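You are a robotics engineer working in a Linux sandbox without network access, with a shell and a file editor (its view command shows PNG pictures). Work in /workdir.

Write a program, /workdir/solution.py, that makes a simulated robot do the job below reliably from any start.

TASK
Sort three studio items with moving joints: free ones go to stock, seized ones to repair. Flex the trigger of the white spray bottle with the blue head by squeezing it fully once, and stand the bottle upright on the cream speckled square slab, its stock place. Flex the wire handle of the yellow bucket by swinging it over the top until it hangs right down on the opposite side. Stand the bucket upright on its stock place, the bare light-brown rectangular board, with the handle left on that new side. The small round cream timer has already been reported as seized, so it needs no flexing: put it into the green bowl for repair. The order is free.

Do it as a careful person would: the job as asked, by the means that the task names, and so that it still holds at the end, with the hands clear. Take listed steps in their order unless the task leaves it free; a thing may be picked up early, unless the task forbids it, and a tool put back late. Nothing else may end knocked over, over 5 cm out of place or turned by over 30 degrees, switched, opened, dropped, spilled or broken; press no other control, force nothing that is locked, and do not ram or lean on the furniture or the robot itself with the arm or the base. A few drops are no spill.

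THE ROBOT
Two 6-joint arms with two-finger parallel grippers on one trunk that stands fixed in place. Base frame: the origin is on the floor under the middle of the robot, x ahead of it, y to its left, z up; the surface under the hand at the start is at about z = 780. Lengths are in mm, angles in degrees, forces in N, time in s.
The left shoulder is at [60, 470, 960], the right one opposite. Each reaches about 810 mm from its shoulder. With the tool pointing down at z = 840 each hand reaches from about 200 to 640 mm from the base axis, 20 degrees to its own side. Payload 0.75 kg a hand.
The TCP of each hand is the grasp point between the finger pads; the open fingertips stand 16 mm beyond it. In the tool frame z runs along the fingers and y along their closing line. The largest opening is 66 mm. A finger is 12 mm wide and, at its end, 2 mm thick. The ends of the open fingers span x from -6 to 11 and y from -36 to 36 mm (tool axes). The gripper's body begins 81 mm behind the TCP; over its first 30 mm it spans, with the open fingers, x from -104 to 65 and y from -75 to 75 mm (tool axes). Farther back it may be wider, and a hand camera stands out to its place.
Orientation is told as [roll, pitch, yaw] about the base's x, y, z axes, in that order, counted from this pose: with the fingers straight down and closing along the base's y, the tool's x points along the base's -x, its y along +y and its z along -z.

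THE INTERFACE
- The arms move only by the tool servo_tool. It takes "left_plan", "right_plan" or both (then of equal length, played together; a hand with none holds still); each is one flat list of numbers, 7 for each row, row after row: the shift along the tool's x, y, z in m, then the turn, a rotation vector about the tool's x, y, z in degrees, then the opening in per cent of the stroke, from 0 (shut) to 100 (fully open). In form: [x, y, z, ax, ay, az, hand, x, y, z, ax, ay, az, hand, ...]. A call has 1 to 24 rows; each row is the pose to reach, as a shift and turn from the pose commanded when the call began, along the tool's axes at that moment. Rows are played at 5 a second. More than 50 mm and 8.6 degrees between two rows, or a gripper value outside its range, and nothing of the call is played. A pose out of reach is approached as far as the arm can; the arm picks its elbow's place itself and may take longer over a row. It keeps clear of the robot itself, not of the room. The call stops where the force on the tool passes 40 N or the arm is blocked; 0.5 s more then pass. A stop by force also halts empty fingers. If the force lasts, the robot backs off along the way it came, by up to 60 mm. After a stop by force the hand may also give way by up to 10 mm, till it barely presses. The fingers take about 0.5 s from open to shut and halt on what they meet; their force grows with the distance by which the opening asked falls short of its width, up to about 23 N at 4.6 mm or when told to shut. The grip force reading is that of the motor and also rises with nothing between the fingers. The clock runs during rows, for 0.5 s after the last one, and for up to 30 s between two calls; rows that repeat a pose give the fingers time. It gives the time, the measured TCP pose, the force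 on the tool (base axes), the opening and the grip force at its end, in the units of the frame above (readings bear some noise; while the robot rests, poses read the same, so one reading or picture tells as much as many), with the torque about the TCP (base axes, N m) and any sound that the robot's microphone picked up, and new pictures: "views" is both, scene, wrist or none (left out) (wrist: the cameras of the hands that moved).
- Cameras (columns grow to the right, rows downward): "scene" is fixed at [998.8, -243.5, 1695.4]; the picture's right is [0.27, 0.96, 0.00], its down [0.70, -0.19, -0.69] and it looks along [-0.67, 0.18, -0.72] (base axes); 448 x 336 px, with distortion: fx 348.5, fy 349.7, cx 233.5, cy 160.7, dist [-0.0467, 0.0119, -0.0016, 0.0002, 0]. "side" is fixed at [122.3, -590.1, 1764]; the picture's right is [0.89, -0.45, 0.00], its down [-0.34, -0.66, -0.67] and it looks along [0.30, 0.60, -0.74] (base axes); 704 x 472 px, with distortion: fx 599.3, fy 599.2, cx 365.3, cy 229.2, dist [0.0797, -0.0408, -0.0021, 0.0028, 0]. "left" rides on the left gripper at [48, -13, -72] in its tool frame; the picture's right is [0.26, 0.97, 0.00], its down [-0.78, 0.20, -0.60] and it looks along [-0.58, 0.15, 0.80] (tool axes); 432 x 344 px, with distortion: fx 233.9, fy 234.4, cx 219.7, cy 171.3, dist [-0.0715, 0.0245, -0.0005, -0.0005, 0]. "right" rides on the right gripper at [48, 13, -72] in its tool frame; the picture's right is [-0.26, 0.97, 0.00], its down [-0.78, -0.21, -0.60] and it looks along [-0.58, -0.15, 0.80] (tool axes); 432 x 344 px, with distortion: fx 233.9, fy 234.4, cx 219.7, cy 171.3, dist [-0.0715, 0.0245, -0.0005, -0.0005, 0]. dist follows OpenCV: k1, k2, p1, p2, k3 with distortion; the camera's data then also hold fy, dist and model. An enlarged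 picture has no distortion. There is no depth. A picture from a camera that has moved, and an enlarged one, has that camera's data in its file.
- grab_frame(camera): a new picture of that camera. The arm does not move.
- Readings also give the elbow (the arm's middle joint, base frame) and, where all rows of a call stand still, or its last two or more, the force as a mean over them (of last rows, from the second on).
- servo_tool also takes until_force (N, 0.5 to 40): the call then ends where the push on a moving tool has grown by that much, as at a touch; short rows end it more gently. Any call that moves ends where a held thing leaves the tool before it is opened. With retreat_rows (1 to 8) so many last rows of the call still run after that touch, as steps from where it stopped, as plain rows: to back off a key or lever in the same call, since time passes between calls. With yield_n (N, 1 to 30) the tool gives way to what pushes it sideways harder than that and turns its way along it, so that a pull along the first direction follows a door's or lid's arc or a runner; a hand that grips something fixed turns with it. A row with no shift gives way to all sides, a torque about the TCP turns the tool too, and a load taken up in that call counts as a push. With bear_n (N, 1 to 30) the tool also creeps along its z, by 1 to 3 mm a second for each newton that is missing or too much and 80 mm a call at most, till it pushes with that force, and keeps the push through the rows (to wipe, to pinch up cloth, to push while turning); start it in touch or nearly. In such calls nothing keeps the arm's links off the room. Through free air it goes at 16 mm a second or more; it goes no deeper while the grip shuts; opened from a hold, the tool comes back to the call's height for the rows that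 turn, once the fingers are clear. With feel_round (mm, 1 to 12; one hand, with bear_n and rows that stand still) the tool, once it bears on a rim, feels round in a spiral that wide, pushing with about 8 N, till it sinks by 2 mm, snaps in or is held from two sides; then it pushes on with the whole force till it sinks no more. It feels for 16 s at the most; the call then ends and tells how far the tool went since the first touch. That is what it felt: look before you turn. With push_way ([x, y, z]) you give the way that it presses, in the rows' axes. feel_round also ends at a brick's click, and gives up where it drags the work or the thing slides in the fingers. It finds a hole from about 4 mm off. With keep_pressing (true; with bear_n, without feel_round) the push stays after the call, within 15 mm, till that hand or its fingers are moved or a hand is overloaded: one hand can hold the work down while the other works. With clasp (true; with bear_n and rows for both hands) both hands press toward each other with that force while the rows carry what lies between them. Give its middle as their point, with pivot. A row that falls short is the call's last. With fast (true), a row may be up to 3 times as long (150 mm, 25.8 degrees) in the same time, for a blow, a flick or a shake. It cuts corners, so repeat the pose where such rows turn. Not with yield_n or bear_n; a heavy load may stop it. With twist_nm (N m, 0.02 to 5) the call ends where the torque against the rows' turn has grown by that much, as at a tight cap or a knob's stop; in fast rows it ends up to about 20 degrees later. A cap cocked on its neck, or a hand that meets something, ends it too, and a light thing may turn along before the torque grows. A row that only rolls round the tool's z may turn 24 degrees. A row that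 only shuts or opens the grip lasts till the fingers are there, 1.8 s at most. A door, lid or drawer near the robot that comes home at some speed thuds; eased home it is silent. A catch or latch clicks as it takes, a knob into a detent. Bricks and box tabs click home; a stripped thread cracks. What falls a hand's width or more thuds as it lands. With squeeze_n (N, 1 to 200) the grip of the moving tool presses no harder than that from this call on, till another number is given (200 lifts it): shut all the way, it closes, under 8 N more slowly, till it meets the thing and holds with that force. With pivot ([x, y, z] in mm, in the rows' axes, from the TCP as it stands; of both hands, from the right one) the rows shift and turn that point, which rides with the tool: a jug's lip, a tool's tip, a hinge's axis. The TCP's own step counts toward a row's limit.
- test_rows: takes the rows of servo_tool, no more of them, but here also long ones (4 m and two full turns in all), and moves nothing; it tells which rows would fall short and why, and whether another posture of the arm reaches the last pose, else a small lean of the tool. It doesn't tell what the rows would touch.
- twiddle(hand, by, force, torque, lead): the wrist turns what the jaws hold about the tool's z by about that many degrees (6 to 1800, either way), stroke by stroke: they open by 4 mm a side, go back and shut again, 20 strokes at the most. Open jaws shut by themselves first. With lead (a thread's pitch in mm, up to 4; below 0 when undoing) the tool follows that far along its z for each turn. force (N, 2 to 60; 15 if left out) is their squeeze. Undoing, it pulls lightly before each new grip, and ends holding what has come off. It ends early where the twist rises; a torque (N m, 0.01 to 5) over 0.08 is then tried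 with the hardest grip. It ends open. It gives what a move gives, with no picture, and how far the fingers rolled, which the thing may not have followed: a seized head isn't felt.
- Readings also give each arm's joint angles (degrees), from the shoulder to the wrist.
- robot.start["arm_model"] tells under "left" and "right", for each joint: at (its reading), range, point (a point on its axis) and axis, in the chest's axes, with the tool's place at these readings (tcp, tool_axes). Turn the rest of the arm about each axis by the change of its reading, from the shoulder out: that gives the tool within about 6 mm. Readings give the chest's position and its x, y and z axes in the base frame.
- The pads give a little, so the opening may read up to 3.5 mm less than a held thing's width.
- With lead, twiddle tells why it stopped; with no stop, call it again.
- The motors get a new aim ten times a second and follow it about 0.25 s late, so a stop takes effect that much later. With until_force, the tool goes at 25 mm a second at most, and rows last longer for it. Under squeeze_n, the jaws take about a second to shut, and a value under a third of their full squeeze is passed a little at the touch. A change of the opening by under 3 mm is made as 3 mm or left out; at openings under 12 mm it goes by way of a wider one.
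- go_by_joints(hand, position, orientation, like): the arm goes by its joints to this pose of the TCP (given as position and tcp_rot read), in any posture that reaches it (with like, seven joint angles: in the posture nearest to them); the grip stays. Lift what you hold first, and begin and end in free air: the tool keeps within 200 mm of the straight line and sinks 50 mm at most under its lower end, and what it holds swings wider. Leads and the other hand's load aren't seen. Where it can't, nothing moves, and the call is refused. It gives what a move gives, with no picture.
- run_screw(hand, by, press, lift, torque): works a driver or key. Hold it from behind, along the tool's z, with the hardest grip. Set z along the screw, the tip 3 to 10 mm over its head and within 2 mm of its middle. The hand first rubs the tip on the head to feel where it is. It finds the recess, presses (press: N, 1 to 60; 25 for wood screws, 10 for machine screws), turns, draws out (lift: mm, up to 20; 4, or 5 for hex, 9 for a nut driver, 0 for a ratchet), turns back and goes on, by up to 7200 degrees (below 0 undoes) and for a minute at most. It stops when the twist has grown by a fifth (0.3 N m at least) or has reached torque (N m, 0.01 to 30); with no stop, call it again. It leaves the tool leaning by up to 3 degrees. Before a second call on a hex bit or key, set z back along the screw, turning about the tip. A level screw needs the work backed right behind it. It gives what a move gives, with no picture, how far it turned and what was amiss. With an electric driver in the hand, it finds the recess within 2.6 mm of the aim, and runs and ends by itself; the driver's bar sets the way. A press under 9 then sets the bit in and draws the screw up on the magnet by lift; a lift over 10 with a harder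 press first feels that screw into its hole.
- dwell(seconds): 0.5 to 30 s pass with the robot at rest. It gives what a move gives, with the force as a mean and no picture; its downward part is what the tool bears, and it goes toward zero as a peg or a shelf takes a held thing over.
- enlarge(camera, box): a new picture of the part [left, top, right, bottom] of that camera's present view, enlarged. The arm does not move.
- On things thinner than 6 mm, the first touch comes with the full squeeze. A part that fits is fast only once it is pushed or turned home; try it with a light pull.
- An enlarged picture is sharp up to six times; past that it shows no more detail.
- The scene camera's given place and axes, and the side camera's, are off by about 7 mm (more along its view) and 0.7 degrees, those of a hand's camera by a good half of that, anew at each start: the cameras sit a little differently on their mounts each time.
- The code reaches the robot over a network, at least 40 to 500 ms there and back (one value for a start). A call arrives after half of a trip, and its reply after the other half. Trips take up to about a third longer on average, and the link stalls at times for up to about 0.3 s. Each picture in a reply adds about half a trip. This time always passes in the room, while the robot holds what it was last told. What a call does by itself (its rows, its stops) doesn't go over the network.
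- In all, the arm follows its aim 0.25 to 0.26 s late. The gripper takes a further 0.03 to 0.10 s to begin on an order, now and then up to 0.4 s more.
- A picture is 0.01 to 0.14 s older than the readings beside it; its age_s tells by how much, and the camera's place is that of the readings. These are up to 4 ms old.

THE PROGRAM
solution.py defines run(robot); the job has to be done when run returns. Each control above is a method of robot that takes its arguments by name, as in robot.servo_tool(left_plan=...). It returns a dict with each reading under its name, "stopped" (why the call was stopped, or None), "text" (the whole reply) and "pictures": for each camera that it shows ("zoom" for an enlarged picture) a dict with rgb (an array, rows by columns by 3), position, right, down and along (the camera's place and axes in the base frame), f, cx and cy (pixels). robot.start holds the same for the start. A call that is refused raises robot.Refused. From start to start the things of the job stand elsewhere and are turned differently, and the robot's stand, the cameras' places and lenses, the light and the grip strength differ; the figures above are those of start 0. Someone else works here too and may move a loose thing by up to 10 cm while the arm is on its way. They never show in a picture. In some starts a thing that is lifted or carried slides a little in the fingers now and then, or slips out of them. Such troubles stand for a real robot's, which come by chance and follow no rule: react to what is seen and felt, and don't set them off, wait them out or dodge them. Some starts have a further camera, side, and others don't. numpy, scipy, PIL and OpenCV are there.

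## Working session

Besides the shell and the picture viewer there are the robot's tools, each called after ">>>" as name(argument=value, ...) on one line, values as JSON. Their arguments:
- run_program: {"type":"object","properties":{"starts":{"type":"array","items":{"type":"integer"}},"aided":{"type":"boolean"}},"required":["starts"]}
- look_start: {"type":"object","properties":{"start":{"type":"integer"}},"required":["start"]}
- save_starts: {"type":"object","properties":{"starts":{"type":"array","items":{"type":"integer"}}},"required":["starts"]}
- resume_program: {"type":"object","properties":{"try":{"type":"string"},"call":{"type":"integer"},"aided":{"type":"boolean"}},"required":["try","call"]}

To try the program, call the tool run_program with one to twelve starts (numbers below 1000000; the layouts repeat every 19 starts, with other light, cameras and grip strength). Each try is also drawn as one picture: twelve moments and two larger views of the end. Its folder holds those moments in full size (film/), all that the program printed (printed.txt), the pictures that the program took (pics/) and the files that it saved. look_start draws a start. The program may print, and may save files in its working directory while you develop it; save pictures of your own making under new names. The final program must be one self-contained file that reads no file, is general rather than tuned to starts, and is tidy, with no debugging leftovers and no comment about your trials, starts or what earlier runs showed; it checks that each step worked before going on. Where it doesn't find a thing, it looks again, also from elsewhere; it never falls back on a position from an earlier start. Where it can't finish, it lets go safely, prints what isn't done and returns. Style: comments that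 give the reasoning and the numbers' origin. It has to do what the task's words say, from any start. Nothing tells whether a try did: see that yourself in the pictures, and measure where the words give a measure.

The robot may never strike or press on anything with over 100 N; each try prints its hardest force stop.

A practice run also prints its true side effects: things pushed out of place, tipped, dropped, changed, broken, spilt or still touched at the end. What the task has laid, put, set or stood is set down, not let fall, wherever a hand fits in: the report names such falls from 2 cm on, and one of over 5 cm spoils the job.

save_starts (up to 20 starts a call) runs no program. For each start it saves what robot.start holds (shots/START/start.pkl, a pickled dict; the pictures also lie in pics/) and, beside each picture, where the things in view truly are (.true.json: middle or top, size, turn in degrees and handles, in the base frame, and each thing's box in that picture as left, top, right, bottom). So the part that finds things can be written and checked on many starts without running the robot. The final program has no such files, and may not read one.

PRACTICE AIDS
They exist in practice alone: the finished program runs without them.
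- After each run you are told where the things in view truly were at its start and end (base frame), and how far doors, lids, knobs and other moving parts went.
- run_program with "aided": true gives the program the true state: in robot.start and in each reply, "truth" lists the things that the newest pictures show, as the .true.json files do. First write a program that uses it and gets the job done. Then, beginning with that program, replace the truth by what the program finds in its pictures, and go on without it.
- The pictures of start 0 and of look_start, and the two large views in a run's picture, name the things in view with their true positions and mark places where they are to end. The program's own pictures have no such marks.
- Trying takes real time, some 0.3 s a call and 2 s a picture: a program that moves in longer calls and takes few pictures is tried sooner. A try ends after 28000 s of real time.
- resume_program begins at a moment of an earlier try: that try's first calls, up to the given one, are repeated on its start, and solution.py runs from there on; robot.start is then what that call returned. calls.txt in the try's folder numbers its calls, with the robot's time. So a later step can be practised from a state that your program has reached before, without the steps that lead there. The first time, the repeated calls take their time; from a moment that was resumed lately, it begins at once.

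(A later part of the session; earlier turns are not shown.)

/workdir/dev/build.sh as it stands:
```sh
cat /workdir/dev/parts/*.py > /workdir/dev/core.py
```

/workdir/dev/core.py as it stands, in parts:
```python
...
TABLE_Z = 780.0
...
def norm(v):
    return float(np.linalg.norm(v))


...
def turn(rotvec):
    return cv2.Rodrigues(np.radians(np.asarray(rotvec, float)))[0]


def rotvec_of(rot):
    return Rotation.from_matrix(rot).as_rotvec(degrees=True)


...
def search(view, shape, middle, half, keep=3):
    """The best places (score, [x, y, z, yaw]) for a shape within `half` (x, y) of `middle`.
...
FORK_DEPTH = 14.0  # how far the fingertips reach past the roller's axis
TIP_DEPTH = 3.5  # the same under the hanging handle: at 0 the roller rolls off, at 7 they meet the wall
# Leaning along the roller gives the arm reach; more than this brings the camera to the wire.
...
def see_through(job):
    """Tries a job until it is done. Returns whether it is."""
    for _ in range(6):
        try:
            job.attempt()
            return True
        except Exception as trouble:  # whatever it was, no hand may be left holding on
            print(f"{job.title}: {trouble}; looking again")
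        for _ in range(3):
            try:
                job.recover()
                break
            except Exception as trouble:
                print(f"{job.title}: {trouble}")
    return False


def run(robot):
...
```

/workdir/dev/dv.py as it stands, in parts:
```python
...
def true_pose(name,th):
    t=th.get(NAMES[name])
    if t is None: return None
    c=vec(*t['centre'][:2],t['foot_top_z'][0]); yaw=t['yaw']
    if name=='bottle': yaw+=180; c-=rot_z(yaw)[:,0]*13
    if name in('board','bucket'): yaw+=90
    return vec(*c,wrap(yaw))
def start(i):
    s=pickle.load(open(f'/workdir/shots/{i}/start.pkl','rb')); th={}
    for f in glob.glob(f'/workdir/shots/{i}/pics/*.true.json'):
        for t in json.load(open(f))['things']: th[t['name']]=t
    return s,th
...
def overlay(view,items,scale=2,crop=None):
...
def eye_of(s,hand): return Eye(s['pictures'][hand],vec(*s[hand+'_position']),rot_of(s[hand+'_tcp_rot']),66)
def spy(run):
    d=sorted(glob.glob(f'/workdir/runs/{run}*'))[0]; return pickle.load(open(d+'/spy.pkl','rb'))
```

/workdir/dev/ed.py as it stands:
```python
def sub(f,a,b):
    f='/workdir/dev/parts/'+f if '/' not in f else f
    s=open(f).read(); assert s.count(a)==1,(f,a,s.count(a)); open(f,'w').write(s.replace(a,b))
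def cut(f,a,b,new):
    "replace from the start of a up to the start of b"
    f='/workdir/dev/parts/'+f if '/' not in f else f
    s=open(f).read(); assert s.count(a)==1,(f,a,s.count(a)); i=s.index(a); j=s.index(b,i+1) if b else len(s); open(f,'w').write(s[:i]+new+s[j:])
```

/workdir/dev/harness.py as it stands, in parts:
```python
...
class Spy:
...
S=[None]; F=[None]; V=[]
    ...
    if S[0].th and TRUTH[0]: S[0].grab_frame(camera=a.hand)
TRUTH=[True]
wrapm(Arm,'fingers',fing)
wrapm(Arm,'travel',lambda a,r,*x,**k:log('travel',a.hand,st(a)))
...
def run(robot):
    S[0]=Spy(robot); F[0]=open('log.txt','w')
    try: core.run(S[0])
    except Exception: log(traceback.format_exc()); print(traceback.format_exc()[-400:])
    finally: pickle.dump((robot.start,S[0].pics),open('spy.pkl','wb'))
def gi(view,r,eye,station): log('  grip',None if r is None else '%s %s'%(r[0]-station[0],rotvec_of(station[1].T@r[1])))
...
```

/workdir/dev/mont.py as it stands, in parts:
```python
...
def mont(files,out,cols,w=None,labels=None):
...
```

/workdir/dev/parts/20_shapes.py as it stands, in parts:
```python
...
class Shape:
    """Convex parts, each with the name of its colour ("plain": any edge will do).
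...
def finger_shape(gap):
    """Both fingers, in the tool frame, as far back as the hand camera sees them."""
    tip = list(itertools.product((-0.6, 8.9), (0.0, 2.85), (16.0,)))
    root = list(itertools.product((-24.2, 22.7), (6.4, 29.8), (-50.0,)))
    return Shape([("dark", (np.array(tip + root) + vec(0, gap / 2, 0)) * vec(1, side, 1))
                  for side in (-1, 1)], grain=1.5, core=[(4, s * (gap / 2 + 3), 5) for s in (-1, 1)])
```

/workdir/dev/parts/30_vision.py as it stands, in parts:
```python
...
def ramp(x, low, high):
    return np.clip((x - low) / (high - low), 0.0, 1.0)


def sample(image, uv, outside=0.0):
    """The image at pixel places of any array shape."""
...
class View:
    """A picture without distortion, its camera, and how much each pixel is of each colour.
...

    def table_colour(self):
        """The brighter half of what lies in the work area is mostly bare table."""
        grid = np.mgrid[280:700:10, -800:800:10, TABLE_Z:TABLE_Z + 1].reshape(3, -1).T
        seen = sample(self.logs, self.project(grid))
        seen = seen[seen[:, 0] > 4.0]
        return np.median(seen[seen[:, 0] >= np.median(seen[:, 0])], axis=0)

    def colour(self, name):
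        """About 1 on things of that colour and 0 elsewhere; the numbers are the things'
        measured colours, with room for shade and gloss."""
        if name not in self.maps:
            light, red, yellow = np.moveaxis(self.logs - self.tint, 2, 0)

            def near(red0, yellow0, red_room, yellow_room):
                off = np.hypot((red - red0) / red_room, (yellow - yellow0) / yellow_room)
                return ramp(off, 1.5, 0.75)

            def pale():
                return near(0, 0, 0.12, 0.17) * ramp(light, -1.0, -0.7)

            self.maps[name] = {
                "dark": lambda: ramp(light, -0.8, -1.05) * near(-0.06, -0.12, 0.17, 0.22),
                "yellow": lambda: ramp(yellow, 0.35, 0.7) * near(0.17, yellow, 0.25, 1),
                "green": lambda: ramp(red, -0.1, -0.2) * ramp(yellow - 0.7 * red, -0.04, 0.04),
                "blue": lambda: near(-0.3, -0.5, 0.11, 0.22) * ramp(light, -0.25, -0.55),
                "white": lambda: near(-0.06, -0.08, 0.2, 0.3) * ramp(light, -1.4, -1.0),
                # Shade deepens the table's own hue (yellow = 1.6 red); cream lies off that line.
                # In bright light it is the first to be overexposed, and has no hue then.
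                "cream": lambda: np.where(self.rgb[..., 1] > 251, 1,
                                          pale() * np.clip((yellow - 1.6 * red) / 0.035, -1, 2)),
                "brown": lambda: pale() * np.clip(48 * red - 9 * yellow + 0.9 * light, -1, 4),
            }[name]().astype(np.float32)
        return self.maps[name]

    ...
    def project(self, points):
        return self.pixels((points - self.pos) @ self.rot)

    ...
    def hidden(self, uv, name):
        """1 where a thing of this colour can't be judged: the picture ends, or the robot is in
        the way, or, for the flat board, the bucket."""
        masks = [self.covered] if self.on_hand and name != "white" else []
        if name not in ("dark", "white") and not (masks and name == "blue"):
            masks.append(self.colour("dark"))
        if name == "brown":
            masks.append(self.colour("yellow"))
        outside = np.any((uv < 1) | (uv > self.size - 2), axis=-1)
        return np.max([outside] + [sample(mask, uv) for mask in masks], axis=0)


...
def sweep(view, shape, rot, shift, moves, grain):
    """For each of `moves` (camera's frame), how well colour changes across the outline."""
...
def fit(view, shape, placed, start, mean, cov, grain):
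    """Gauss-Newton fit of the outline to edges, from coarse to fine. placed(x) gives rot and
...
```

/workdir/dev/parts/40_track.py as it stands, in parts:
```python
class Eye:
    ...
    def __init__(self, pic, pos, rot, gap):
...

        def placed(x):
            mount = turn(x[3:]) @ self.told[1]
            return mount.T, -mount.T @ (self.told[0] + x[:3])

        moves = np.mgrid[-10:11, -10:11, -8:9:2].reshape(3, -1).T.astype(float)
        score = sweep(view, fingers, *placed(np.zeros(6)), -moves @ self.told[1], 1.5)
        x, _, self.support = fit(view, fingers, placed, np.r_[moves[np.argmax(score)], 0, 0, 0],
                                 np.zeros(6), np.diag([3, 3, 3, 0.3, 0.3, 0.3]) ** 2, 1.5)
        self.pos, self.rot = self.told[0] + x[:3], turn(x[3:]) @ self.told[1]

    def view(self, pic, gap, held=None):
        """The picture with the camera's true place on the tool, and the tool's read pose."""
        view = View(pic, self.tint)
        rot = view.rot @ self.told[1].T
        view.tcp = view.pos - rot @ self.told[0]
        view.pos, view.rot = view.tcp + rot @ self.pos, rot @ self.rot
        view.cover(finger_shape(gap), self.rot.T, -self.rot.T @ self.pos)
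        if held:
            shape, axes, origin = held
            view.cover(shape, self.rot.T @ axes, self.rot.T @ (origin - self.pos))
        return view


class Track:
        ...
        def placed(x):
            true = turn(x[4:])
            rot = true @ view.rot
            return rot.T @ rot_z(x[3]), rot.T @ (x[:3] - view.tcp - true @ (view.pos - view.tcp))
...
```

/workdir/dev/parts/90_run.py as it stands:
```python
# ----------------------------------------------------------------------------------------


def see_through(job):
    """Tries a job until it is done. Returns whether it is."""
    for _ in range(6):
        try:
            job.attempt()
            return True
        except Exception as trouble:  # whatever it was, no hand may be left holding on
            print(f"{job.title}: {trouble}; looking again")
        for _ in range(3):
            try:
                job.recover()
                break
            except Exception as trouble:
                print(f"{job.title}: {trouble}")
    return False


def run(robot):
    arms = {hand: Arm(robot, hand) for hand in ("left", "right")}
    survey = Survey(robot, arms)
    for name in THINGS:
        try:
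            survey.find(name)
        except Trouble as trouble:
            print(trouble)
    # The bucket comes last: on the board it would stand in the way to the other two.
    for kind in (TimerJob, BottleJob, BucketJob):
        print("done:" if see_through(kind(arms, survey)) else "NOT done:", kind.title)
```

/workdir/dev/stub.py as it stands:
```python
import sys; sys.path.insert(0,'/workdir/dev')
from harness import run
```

View /workdir/dev/m.png

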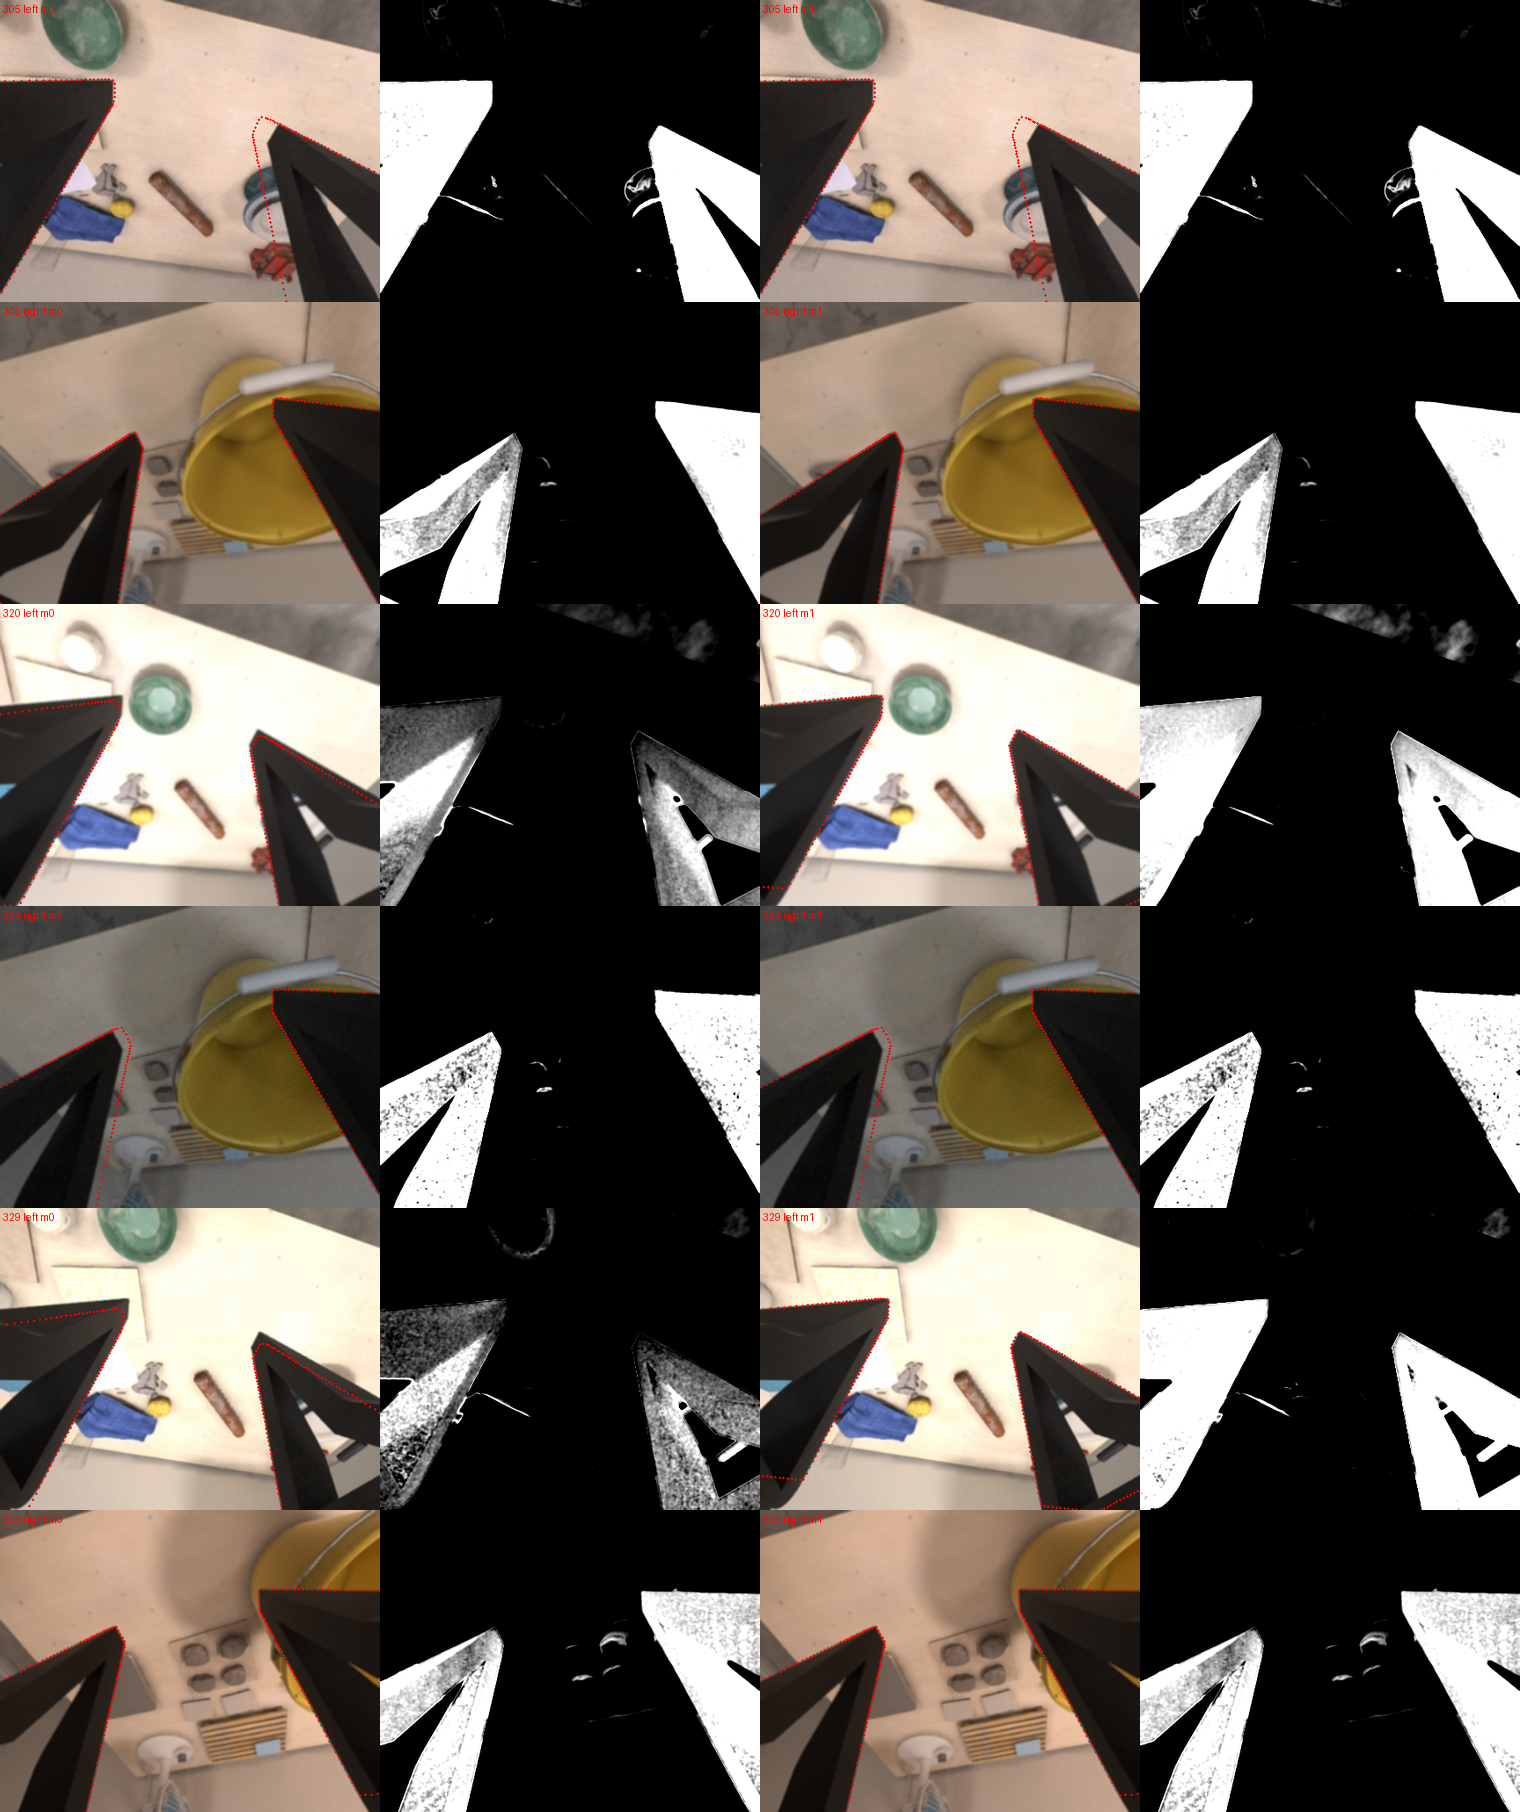

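>>> save_starts(starts=[1000,1001,1002,1003,1004,1005,1006,1007,1008,1009,1010,1011,1012,1013,1014,1015,1016,1017,1018,1019])

```text
shots/1000: start.pkl, pics/000_scene.true.json, pics/000_right.true.json, pics/000_left.true.json, pics/000_side.true.json
shots/1001: start.pkl, pics/000_scene.true.json, pics/000_right.true.json, pics/000_left.true.json, pics/000_side.true.json
shots/1002: start.pkl, pics/000_scene.true.json, pics/000_right.true.json, pics/000_left.true.json, pics/000_side.true.json
shots/1003: start.pkl, pics/000_scene.true.json, pics/000_right.true.json, pics/000_left.true.json, pics/000_side.true.json
shots/1004: start.pkl, pics/000_scene.true.json, pics/000_right.true.json, pics/000_left.true.json, pics/000_side.true.json
shots/1005: start.pkl, pics/000_scene.true.json, pics/000_right.true.json, pics/000_left.true.json, pics/000_side.true.json
shots/1006: start.pkl, pics/000_scene.true.json, pics/000_right.true.json, pics/000_left.true.json, pics/000_side.true.json
shots/1007: start.pkl, pics/000_scene.true.json, pics/000_right.true.json, pics/000_left.true.json, pics/000_side.true.json
shots/1008: start.pkl, pics/000_scene.true.json, pics/000_right.true.json, pics/000_left.true.json, pics/000_side.true.json
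shots/1009: start.pkl, pics/000_scene.true.json, pics/000_right.true.json, pics/000_left.true.json, pics/000_side.true.json
shots/1010: start.pkl, pics/000_scene.true.json, pics/000_right.true.json, pics/000_left.true.json, pics/000_side.true.json
shots/1011: start.pkl, pics/000_scene.true.json, pics/000_right.true.json, pics/000_left.true.json, pics/000_side.true.json
shots/1012: start.pkl, pics/000_scene.true.json, pics/000_right.true.json, pics/000_left.true.json, pics/000_side.true.json
shots/1013: start.pkl, pics/000_scene.true.json, pics/000_right.true.json, pics/000_left.true.json, pics/000_side.true.json
shots/1014: start.pkl, pics/000_scene.true.json, pics/000_right.true.json, pics/000_left.true.json, pics/000_side.true.json
shots/1015: start.pkl, pics/000_scene.true.json, pics/000_right.true.json, pics/000_left.true.json, pics/000_side.true.json
shots/1016: start.pkl, pics/000_scene.true.json, pics/000_right.true.json, pics/000_left.true.json, pics/000_side.true.json
shots/1017: start.pkl, pics/000_scene.true.json, pics/000_right.true.json, pics/000_left.true.json, pics/000_side.true.json
shots/1018: start.pkl, pics/000_scene.true.json, pics/000_right.true.json, pics/000_left.true.json, pics/000_side.true.json
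shots/1019: start.pkl, pics/000_scene.true.json, pics/000_right.true.json, pics/000_left.true.json, pics/000_side.true.json
```

>>> save_starts(starts=[1020,1021,1022,1023,1024,1025,1026,1027,1028,1029,1030,1031,1032,1033,1034,1035,1036,1037,1038,1039])

```text
shots/1020: start.pkl, pics/000_scene.true.json, pics/000_right.true.json, pics/000_left.true.json, pics/000_side.true.json
shots/1021: start.pkl, pics/000_scene.true.json, pics/000_right.true.json, pics/000_left.true.json, pics/000_side.true.json
shots/1022: start.pkl, pics/000_scene.true.json, pics/000_right.true.json, pics/000_left.true.json, pics/000_side.true.json
shots/1023: start.pkl, pics/000_scene.true.json, pics/000_right.true.json, pics/000_left.true.json, pics/000_side.true.json
shots/1024: start.pkl, pics/000_scene.true.json, pics/000_right.true.json, pics/000_left.true.json, pics/000_side.true.json
shots/1025: start.pkl, pics/000_scene.true.json, pics/000_right.true.json, pics/000_left.true.json, pics/000_side.true.json
shots/1026: start.pkl, pics/000_scene.true.json, pics/000_right.true.json, pics/000_left.true.json, pics/000_side.true.json
shots/1027: start.pkl, pics/000_scene.true.json, pics/000_right.true.json, pics/000_left.true.json, pics/000_side.true.json
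shots/1028: start.pkl, pics/000_scene.true.json, pics/000_right.true.json, pics/000_left.true.json, pics/000_side.true.json
shots/1029: start.pkl, pics/000_scene.true.json, pics/000_right.true.json, pics/000_left.true.json, pics/000_side.true.json
shots/1030: start.pkl, pics/000_scene.true.json, pics/000_right.true.json, pics/000_left.true.json, pics/000_side.true.json
shots/1031: start.pkl, pics/000_scene.true.json, pics/000_right.true.json, pics/000_left.true.json, pics/000_side.true.json
shots/1032: start.pkl, pics/000_scene.true.json, pics/000_right.true.json, pics/000_left.true.json, pics/000_side.true.json
shots/1033: start.pkl, pics/000_scene.true.json, pics/000_right.true.json, pics/000_left.true.json, pics/000_side.true.json
shots/1034: start.pkl, pics/000_scene.true.json, pics/000_right.true.json, pics/000_left.true.json, pics/000_side.true.json
shots/1035: start.pkl, pics/000_scene.true.json, pics/000_right.true.json, pics/000_left.true.json, pics/000_side.true.json
shots/1036: start.pkl, pics/000_scene.true.json, pics/000_right.true.json, pics/000_left.true.json, pics/000_side.true.json
shots/1037: start.pkl, pics/000_scene.true.json, pics/000_right.true.json, pics/000_left.true.json, pics/000_side.true.json
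shots/1038: start.pkl, pics/000_scene.true.json, pics/000_right.true.json, pics/000_left.true.json, pics/000_side.true.json
shots/1039: start.pkl, pics/000_scene.true.json, pics/000_right.true.json, pics/000_left.true.json, pics/000_side.true.json
```

>>> save_starts(starts=[1040,1041,1042,1043,1044,1045,1046,1047,1048,1049,1050,1051,1052,1053,1054,1055,1056,1057,1058,1059])

```text
shots/1040: start.pkl, pics/000_scene.true.json, pics/000_right.true.json, pics/000_left.true.json, pics/000_side.true.json
shots/1041: start.pkl, pics/000_scene.true.json, pics/000_right.true.json, pics/000_left.true.json, pics/000_side.true.json
shots/1042: start.pkl, pics/000_scene.true.json, pics/000_right.true.json, pics/000_left.true.json, pics/000_side.true.json
shots/1043: start.pkl, pics/000_scene.true.json, pics/000_right.true.json, pics/000_left.true.json, pics/000_side.true.json
shots/1044: start.pkl, pics/000_scene.true.json, pics/000_right.true.json, pics/000_left.true.json, pics/000_side.true.json
shots/1045: start.pkl, pics/000_scene.true.json, pics/000_right.true.json, pics/000_left.true.json, pics/000_side.true.json
shots/1046: start.pkl, pics/000_scene.true.json, pics/000_right.true.json, pics/000_left.true.json, pics/000_side.true.json
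shots/1047: start.pkl, pics/000_scene.true.json, pics/000_right.true.json, pics/000_left.true.json, pics/000_side.true.json
shots/1048: start.pkl, pics/000_scene.true.json, pics/000_right.true.json, pics/000_left.true.json, pics/000_side.true.json
shots/1049: start.pkl, pics/000_scene.true.json, pics/000_right.true.json, pics/000_left.true.json, pics/000_side.true.json
shots/1050: start.pkl, pics/000_scene.true.json, pics/000_right.true.json, pics/000_left.true.json, pics/000_side.true.json
shots/1051: start.pkl, pics/000_scene.true.json, pics/000_right.true.json, pics/000_left.true.json, pics/000_side.true.json
shots/1052: start.pkl, pics/000_scene.true.json, pics/000_right.true.json, pics/000_left.true.json, pics/000_side.true.json
shots/1053: start.pkl, pics/000_scene.true.json, pics/000_right.true.json, pics/000_left.true.json, pics/000_side.true.json
shots/1054: start.pkl, pics/000_scene.true.json, pics/000_right.true.json, pics/000_left.true.json, pics/000_side.true.json
shots/1055: start.pkl, pics/000_scene.true.json, pics/000_right.true.json, pics/000_left.true.json, pics/000_side.true.json
shots/1056: start.pkl, pics/000_scene.true.json, pics/000_right.true.json, pics/000_left.true.json, pics/000_side.true.json
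shots/1057: start.pkl, pics/000_scene.true.json, pics/000_right.true.json, pics/000_left.true.json, pics/000_side.true.json
shots/1058: start.pkl, pics/000_scene.true.json, pics/000_right.true.json, pics/000_left.true.json, pics/000_side.true.json
shots/1059: start.pkl, pics/000_scene.true.json, pics/000_right.true.json, pics/000_left.true.json, pics/000_side.true.json
```

```bash
cd /workdir/dev; cat > /tmp/e2.py <<'E'
from ed import *
cut('30_vision.py','    def table_colour(self):','    def colour(self','''    def table_colour(self):
        """The brighter half of what lies in the work area, the robot left out, is mostly bare
        table. Overexposed pixels have lost its hue."""
        uv = self.project(np.mgrid[280:700:10, -800:800:10, TABLE_Z:TABLE_Z + 1].reshape(3, -1).T)
        seen, peak = sample(self.logs, uv), sample(self.rgb, uv).max(1)
        lit = seen[:, 0] > np.percentile(seen[peak > 0, 0], 90) - 1.0
        hues = seen[lit & (peak < max(250, np.percentile(peak[lit], 5)) + 0.01)]
        hues = hues[hues[:, 0] >= np.median(hues[:, 0]), 1:]
        return np.r_[np.percentile(seen[lit, 0], 75), np.median(hues, axis=0)]

''')
sub('30_vision.py','''                "dark": lambda: ramp(light, -0.8, -1.05) * near(-0.06, -0.12, 0.17, 0.22),
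''','''                "dark": lambda: ramp(light, -0.8, -1.05) * near(-0.06, -0.12, 0.17, 0.22),
                "black": lambda: ramp(light, -0.8, -1.05) * ramp(yellow, 0.5, 0.25),
''')
sub('30_vision.py','if name not in ("dark", "white") and','if name not in ("black", "white") and')
sub('20_shapes.py','return Shape([("dark", ','return Shape([("black", ')
cut('40_track.py','        def placed(x):\n            mount','    def view(self','''        def placed(x):
            mount = turn(x[3:]) @ self.told[1]
            return mount.T, -mount.T @ (self.told[0] + self.told[1] @ x[:3])

        # It errs by about 2.5 mm across its view and twice that along it: four times as far is searched.
        moves = np.mgrid[-10:11, -10:11, -20:21:2].reshape(3, -1).T.astype(float)
        score = sweep(view, fingers, *placed(np.zeros(6)), -moves, 1.5)
        x, _, self.support = fit(view, fingers, placed, np.r_[moves[np.argmax(score)], 0, 0, 0],
                                 np.zeros(6), np.diag([3, 3, 6, 0.3, 0.3, 0.3]) ** 2, 1.5)
        self.pos, self.rot = self.told[0] + self.told[1] @ x[:3], turn(x[3:]) @ self.told[1]

''')
E
PYTHONPATH=. python3 /tmp/e2.py; sh build.sh
cat > allstarts.py <<'E'
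from dv import *
def firsts():
    seen={}
    for d in sorted(glob.glob('/workdir/shots/*/start.pkl')): seen[d.split('/')[3]]=d
    for f in sorted(glob.glob('/workdir/runs/0[34]*/spy.pkl')):
        if f.split('/')[3][:3] in('035','043','047'): seen.setdefault(f.split('start')[1].split('/')[0],f)
    return seen
def load(f):
    s=pickle.load(open(f,'rb')); return s[0] if isinstance(s,tuple) else s
E
cat > t_eye3.py <<'E'
from allstarts import *
from multiprocessing import Pool
def one(a):
    st,f=a; first=load(f); r=[]
    for h in('left','right'):
        e=eye_of(first,h); v=View(first['pictures'][h])
        r.append((e.support,st,h,e.told[1].T@(e.pos-e.told[0]),rotvec_of(e.rot@e.told[1].T),e.tint,overlay(v,[(finger_shape(66),(e.rot.T,-e.rot.T@e.pos))],1),'side' in first['pictures']))
    return r
if __name__=='__main__':
    R=sum(Pool(2).map(one,list(firsts().items())),[]); R.sort(key=lambda r:r[0]); np.set_printoptions(precision=2)
    print(len(R),'side',np.mean([r[7] for r in R]),np.percentile([r[0] for r in R],[0,2,10,50]))
    for k in(3,4,5): a=np.array([r[k] for r in R]); print(a.mean(0),a.std(0),a.min(0),a.max(0))
    for r in R[:8]: print('%.2f'%r[0],*r[1:6])
    print([(r[1],r[2],r[3]) for r in R if (r[1],r[2]) in(('305','left'),('324','right'),('320','left'),('329','left'))])
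    mont([r[6] for r in R[:8]],'m.png',4,380,labels=[r[1]+r[2] for r in R[:8]])
E
time python3 t_eye3.py
```

```text
198 side 1.0 [0.66 0.71 0.74 0.79]
[-0.19 -0.06 -0.51] [2.61 2.39 4.56] [ -7.52  -6.28 -11.04] [ 6.8   7.54 14.65]
[-0.03 -0.   -0.03] [0.16 0.15 0.2 ] [-0.53 -0.54 -0.5 ] [0.39 0.4  0.63]
[5.28 0.08 0.13] [0.15 0.04 0.05] [ 4.78 -0.02  0.01] [5.55 0.2  0.27]
0.66 1047 left [ -3.19   0.2  -11.04] [-0.29 -0.28  0.15] [5.47 0.09 0.22]
0.68 325 left [-3.76  2.31 -6.72] [-0.31 -0.2  -0.03] [ 5.49 -0.02  0.03]
0.71 317 left [  0.13   0.31 -10.58] [-0.09  0.06 -0.04] [5.28 0.14 0.24]
0.71 10 left [ 3.47  1.21 -7.3 ] [-0.18  0.01 -0.11] [5.35 0.11 0.14]
0.71 322 left [-2.94  3.86 -4.11] [ 0.21 -0.27 -0.29] [5.41 0.05 0.09]
0.71 1007 right [-2.12  3.24 -8.24] [-0.13 -0.03  0.02] [5.22 0.08 0.11]
0.72 1037 left [ -0.97   3.88 -10.88] [-0.21 -0.26  0.11] [5.44 0.11 0.12]
0.72 1043 left [-3.    2.33 -8.03] [0.04 0.02 0.04] [5.32 0.07 0.15]
[('329', 'left', array([ 1.05,  1.48, -6.44])), ('305', 'left', array([-0.57, -1.49, 14.65])), ('320', 'left', array([ 2.68,  0.49, -3.09])), ('324', 'right', array([-0.19, -2.23, 13.24]))]
real	0m14.516s
user	0m21.294s
sys	0m4.694s
```

View /workdir/dev/m.png

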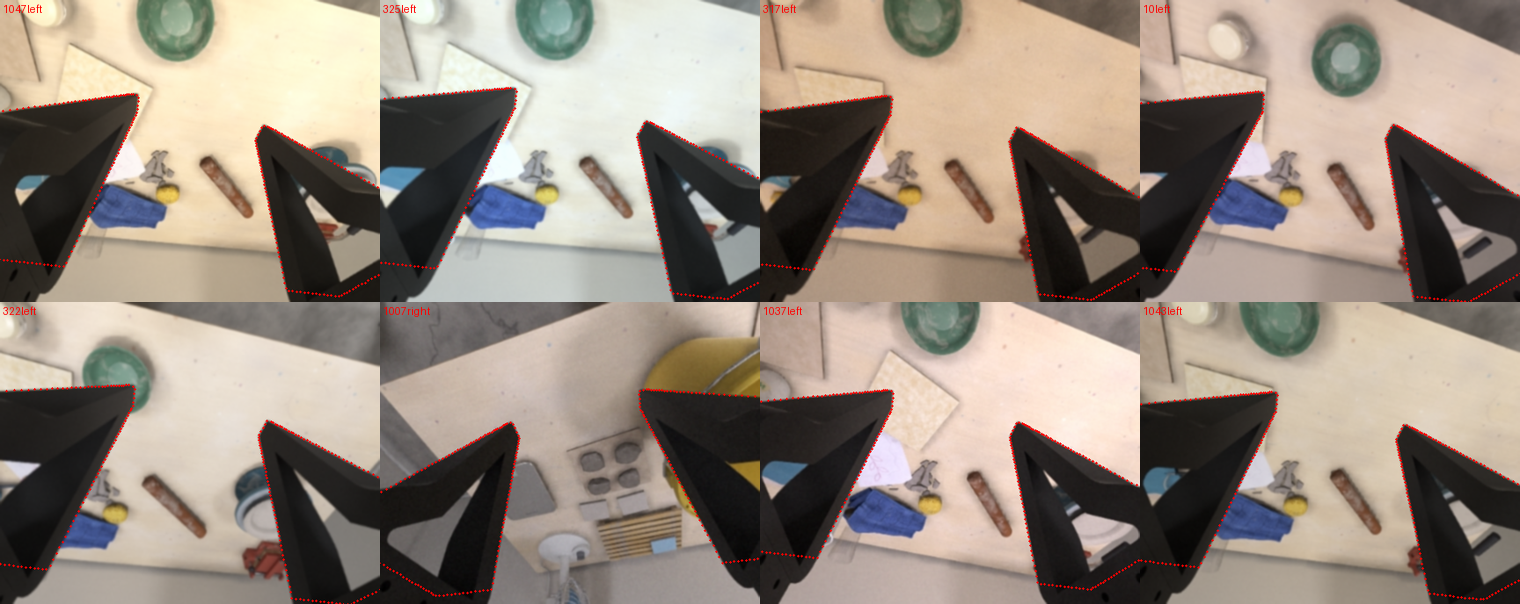

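```bash
cd /workdir; cat runs/052*/printed.txt; cd dev; cat > t_surv.py <<'E'
"full-view search: is the true thing among the three candidates?"
from allstarts import *
from multiprocessing import Pool
def one(i):
    s,th=start(i); r=[]
    for cam in('scene','side'):
        v=View(s['pictures'][cam])
        for name,shape in SHAPES.items():
            T=true_pose(name,th)
            if T is None: continue
            c=search(v,shape,WORK_MIDDLE,WORK_HALF); k=[j for j,(sc,p) in enumerate(c) if norm((p-T)[:2])<55 and sc>.1]
            r.append((name,cam,i,k[0] if k else -1,c[k[0]][0] if k else 0))
    return r
if __name__=='__main__':
    R=sum(Pool(2).map(one,list(range(1000,1060))),[])
    for name in SHAPES:
        for cam in('scene','side'):
            r=[x for x in R if x[:2]==(name,cam)]
            print(name,cam,len(r),'ranks',[sum(x[3]==k for x in r) for k in(0,1,2)],'missed',[x[2] for x in r if x[3]<0],'low %.2f'%min(x[4] for x in r if x[3]>=0))
E
time python3 t_surv.py
```

```text
right -15 eye [-4.  -3.3  6. ] 
 d1 (0,0 t0 h83) (1,0 t0 h71) (1,-2 t0 h65) 
 d3 (0,0 t0 h83) (0,0 t0 h70) (-1,-3 t0 h65) 
 d-1 (1,-1 t0 h85) (4,0 t0 h74) (25,-10 t0 h93) 
 d-3 (0,0 t0 h93) (0,0 t0 h93) (0,0 t0 h93) 
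 d5 (0,0 t0 h83) (0,0 t0 h70) (0,-4 t0 h66) 
 d7 (0,0 t0 h83) (0,0 t0 h71) (0,-6 t0 h65) 
 d9 (0,0 t0 h83) (0,0 t0 h70) (1,-4 t0 h65)
right -15 eye [ 1.7  4.6 -2.7] the bucket is no longer where it was
right -15 eye [-3.8  4.   0.5] 
 d1 (0,0 t0 h84) (0,0 t0 h71) (-1,-3 t0 h66) 
 d3 (0,0 t0 h83) (0,0 t0 h71) (0,-3 t0 h66) 
 d-1 (0,0 t0 h82) (0,0 t0 h72) (0,-3 t0 h66) 
 d-3 (0,0 t0 h83) (1,1 t0 h72) (1,-2 t0 h66) 
 d5 (0,0 t0 h82) (0,0 t0 h71) (-1,-3 t0 h66) 
 d7 (0,0 t0 h83) (1,0 t0 h71) (-1,-3 t0 h66) 
 d9 (0,0 t0 h83) (4,0 t0 h71) (2,-4 t0 h67)
right -15 eye [ 2.2  0.2 -2.8] 
 d1 (0,0 t0 h84) (0,0 t0 h72) (-1,-2 t0 h66) 
 d3 (0,0 t0 h84) (0,0 t0 h72) (-1,-3 t0 h66) 
 d-1 (0,1 t0 h84) (0,0 t0 h71) (-1,-1 t0 h66) 
 d-3 (0,0 t0 h83) (0,0 t0 h72) (-1,-2 t0 h66) 
 d5 (0,0 t0 h83) (0,0 t0 h72) (1,-2 t0 h66) 
 d7 (0,1 t0 h84) (3,0 t0 h73) (2,-3 t0 h67) 
 d9 (0,0 t0 h84) (5,-1 t0 h72) (4,-4 t0 h68)
timer scene 60 ranks [60, 0, 0] missed [] low 0.60
timer side 60 ranks [58, 1, 0] missed [1015] low 0.64
bowl scene 60 ranks [60, 0, 0] missed [] low 0.54
bowl side 60 ranks [60, 0, 0] missed [] low 0.54
slab scene 60 ranks [60, 0, 0] missed [] low 0.66
slab side 60 ranks [58, 1, 0] missed [1018] low 0.36
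board scene 60 ranks [56, 4, 0] missed [] low 0.35
board side 60 ranks [57, 1, 1] missed [1021] low 0.34
bottle scene 60 ranks [57, 3, 0] missed [] low 0.29
bottle side 60 ranks [60, 0, 0] missed [] low 0.36
bucket scene 60 ranks [60, 0, 0] missed [] low 0.56
bucket side 60 ranks [60, 0, 0] missed [] low 0.52
real	2m36.923s
user	4m51.687s
sys	0m0.578s
```

```bash
cd /workdir/dev; cat > /tmp/e3.py <<'E'
from ed import *
sub('76_bucket.py',"TIP_DEPTH = 3.5  # the same under the hanging handle: at 0 the roller rolls off, at 7 they meet the wall","TIP_DEPTH = 1.5  # the same under the hanging handle: at -5 the roller rolls off, at 7 they meet the wall")
sub('90_run.py',"    for _ in range(6):\n","    for _ in range(8):\n")
sub('/workdir/dev/harness.py',"""    S[0]=Spy(robot); F[0]=open('log.txt','w')
    try: core.run(S[0])""","""    S[0]=Spy(robot); F[0]=open('log.txt','w')
    if NOSIDE[0] and int(robot.start['pictures']['scene']['cx']*10)%NOSIDE[0]==0:
        S[0].start=dict(robot.start,pictures={k:v for k,v in robot.start['pictures'].items() if k!='side'}); print('(no side camera)')
    try: core.run(S[0])""")
sub('/workdir/dev/harness.py',"TRUTH=[True]\n","TRUTH=[True]; NOSIDE=[2]\n")
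E
PYTHONPATH=. python3 /tmp/e3.py; sh build.sh; python3 -m pyflakes core.py; cp stub.py ../solution.py
```

```text
python3.13: No module named pyflakes
```

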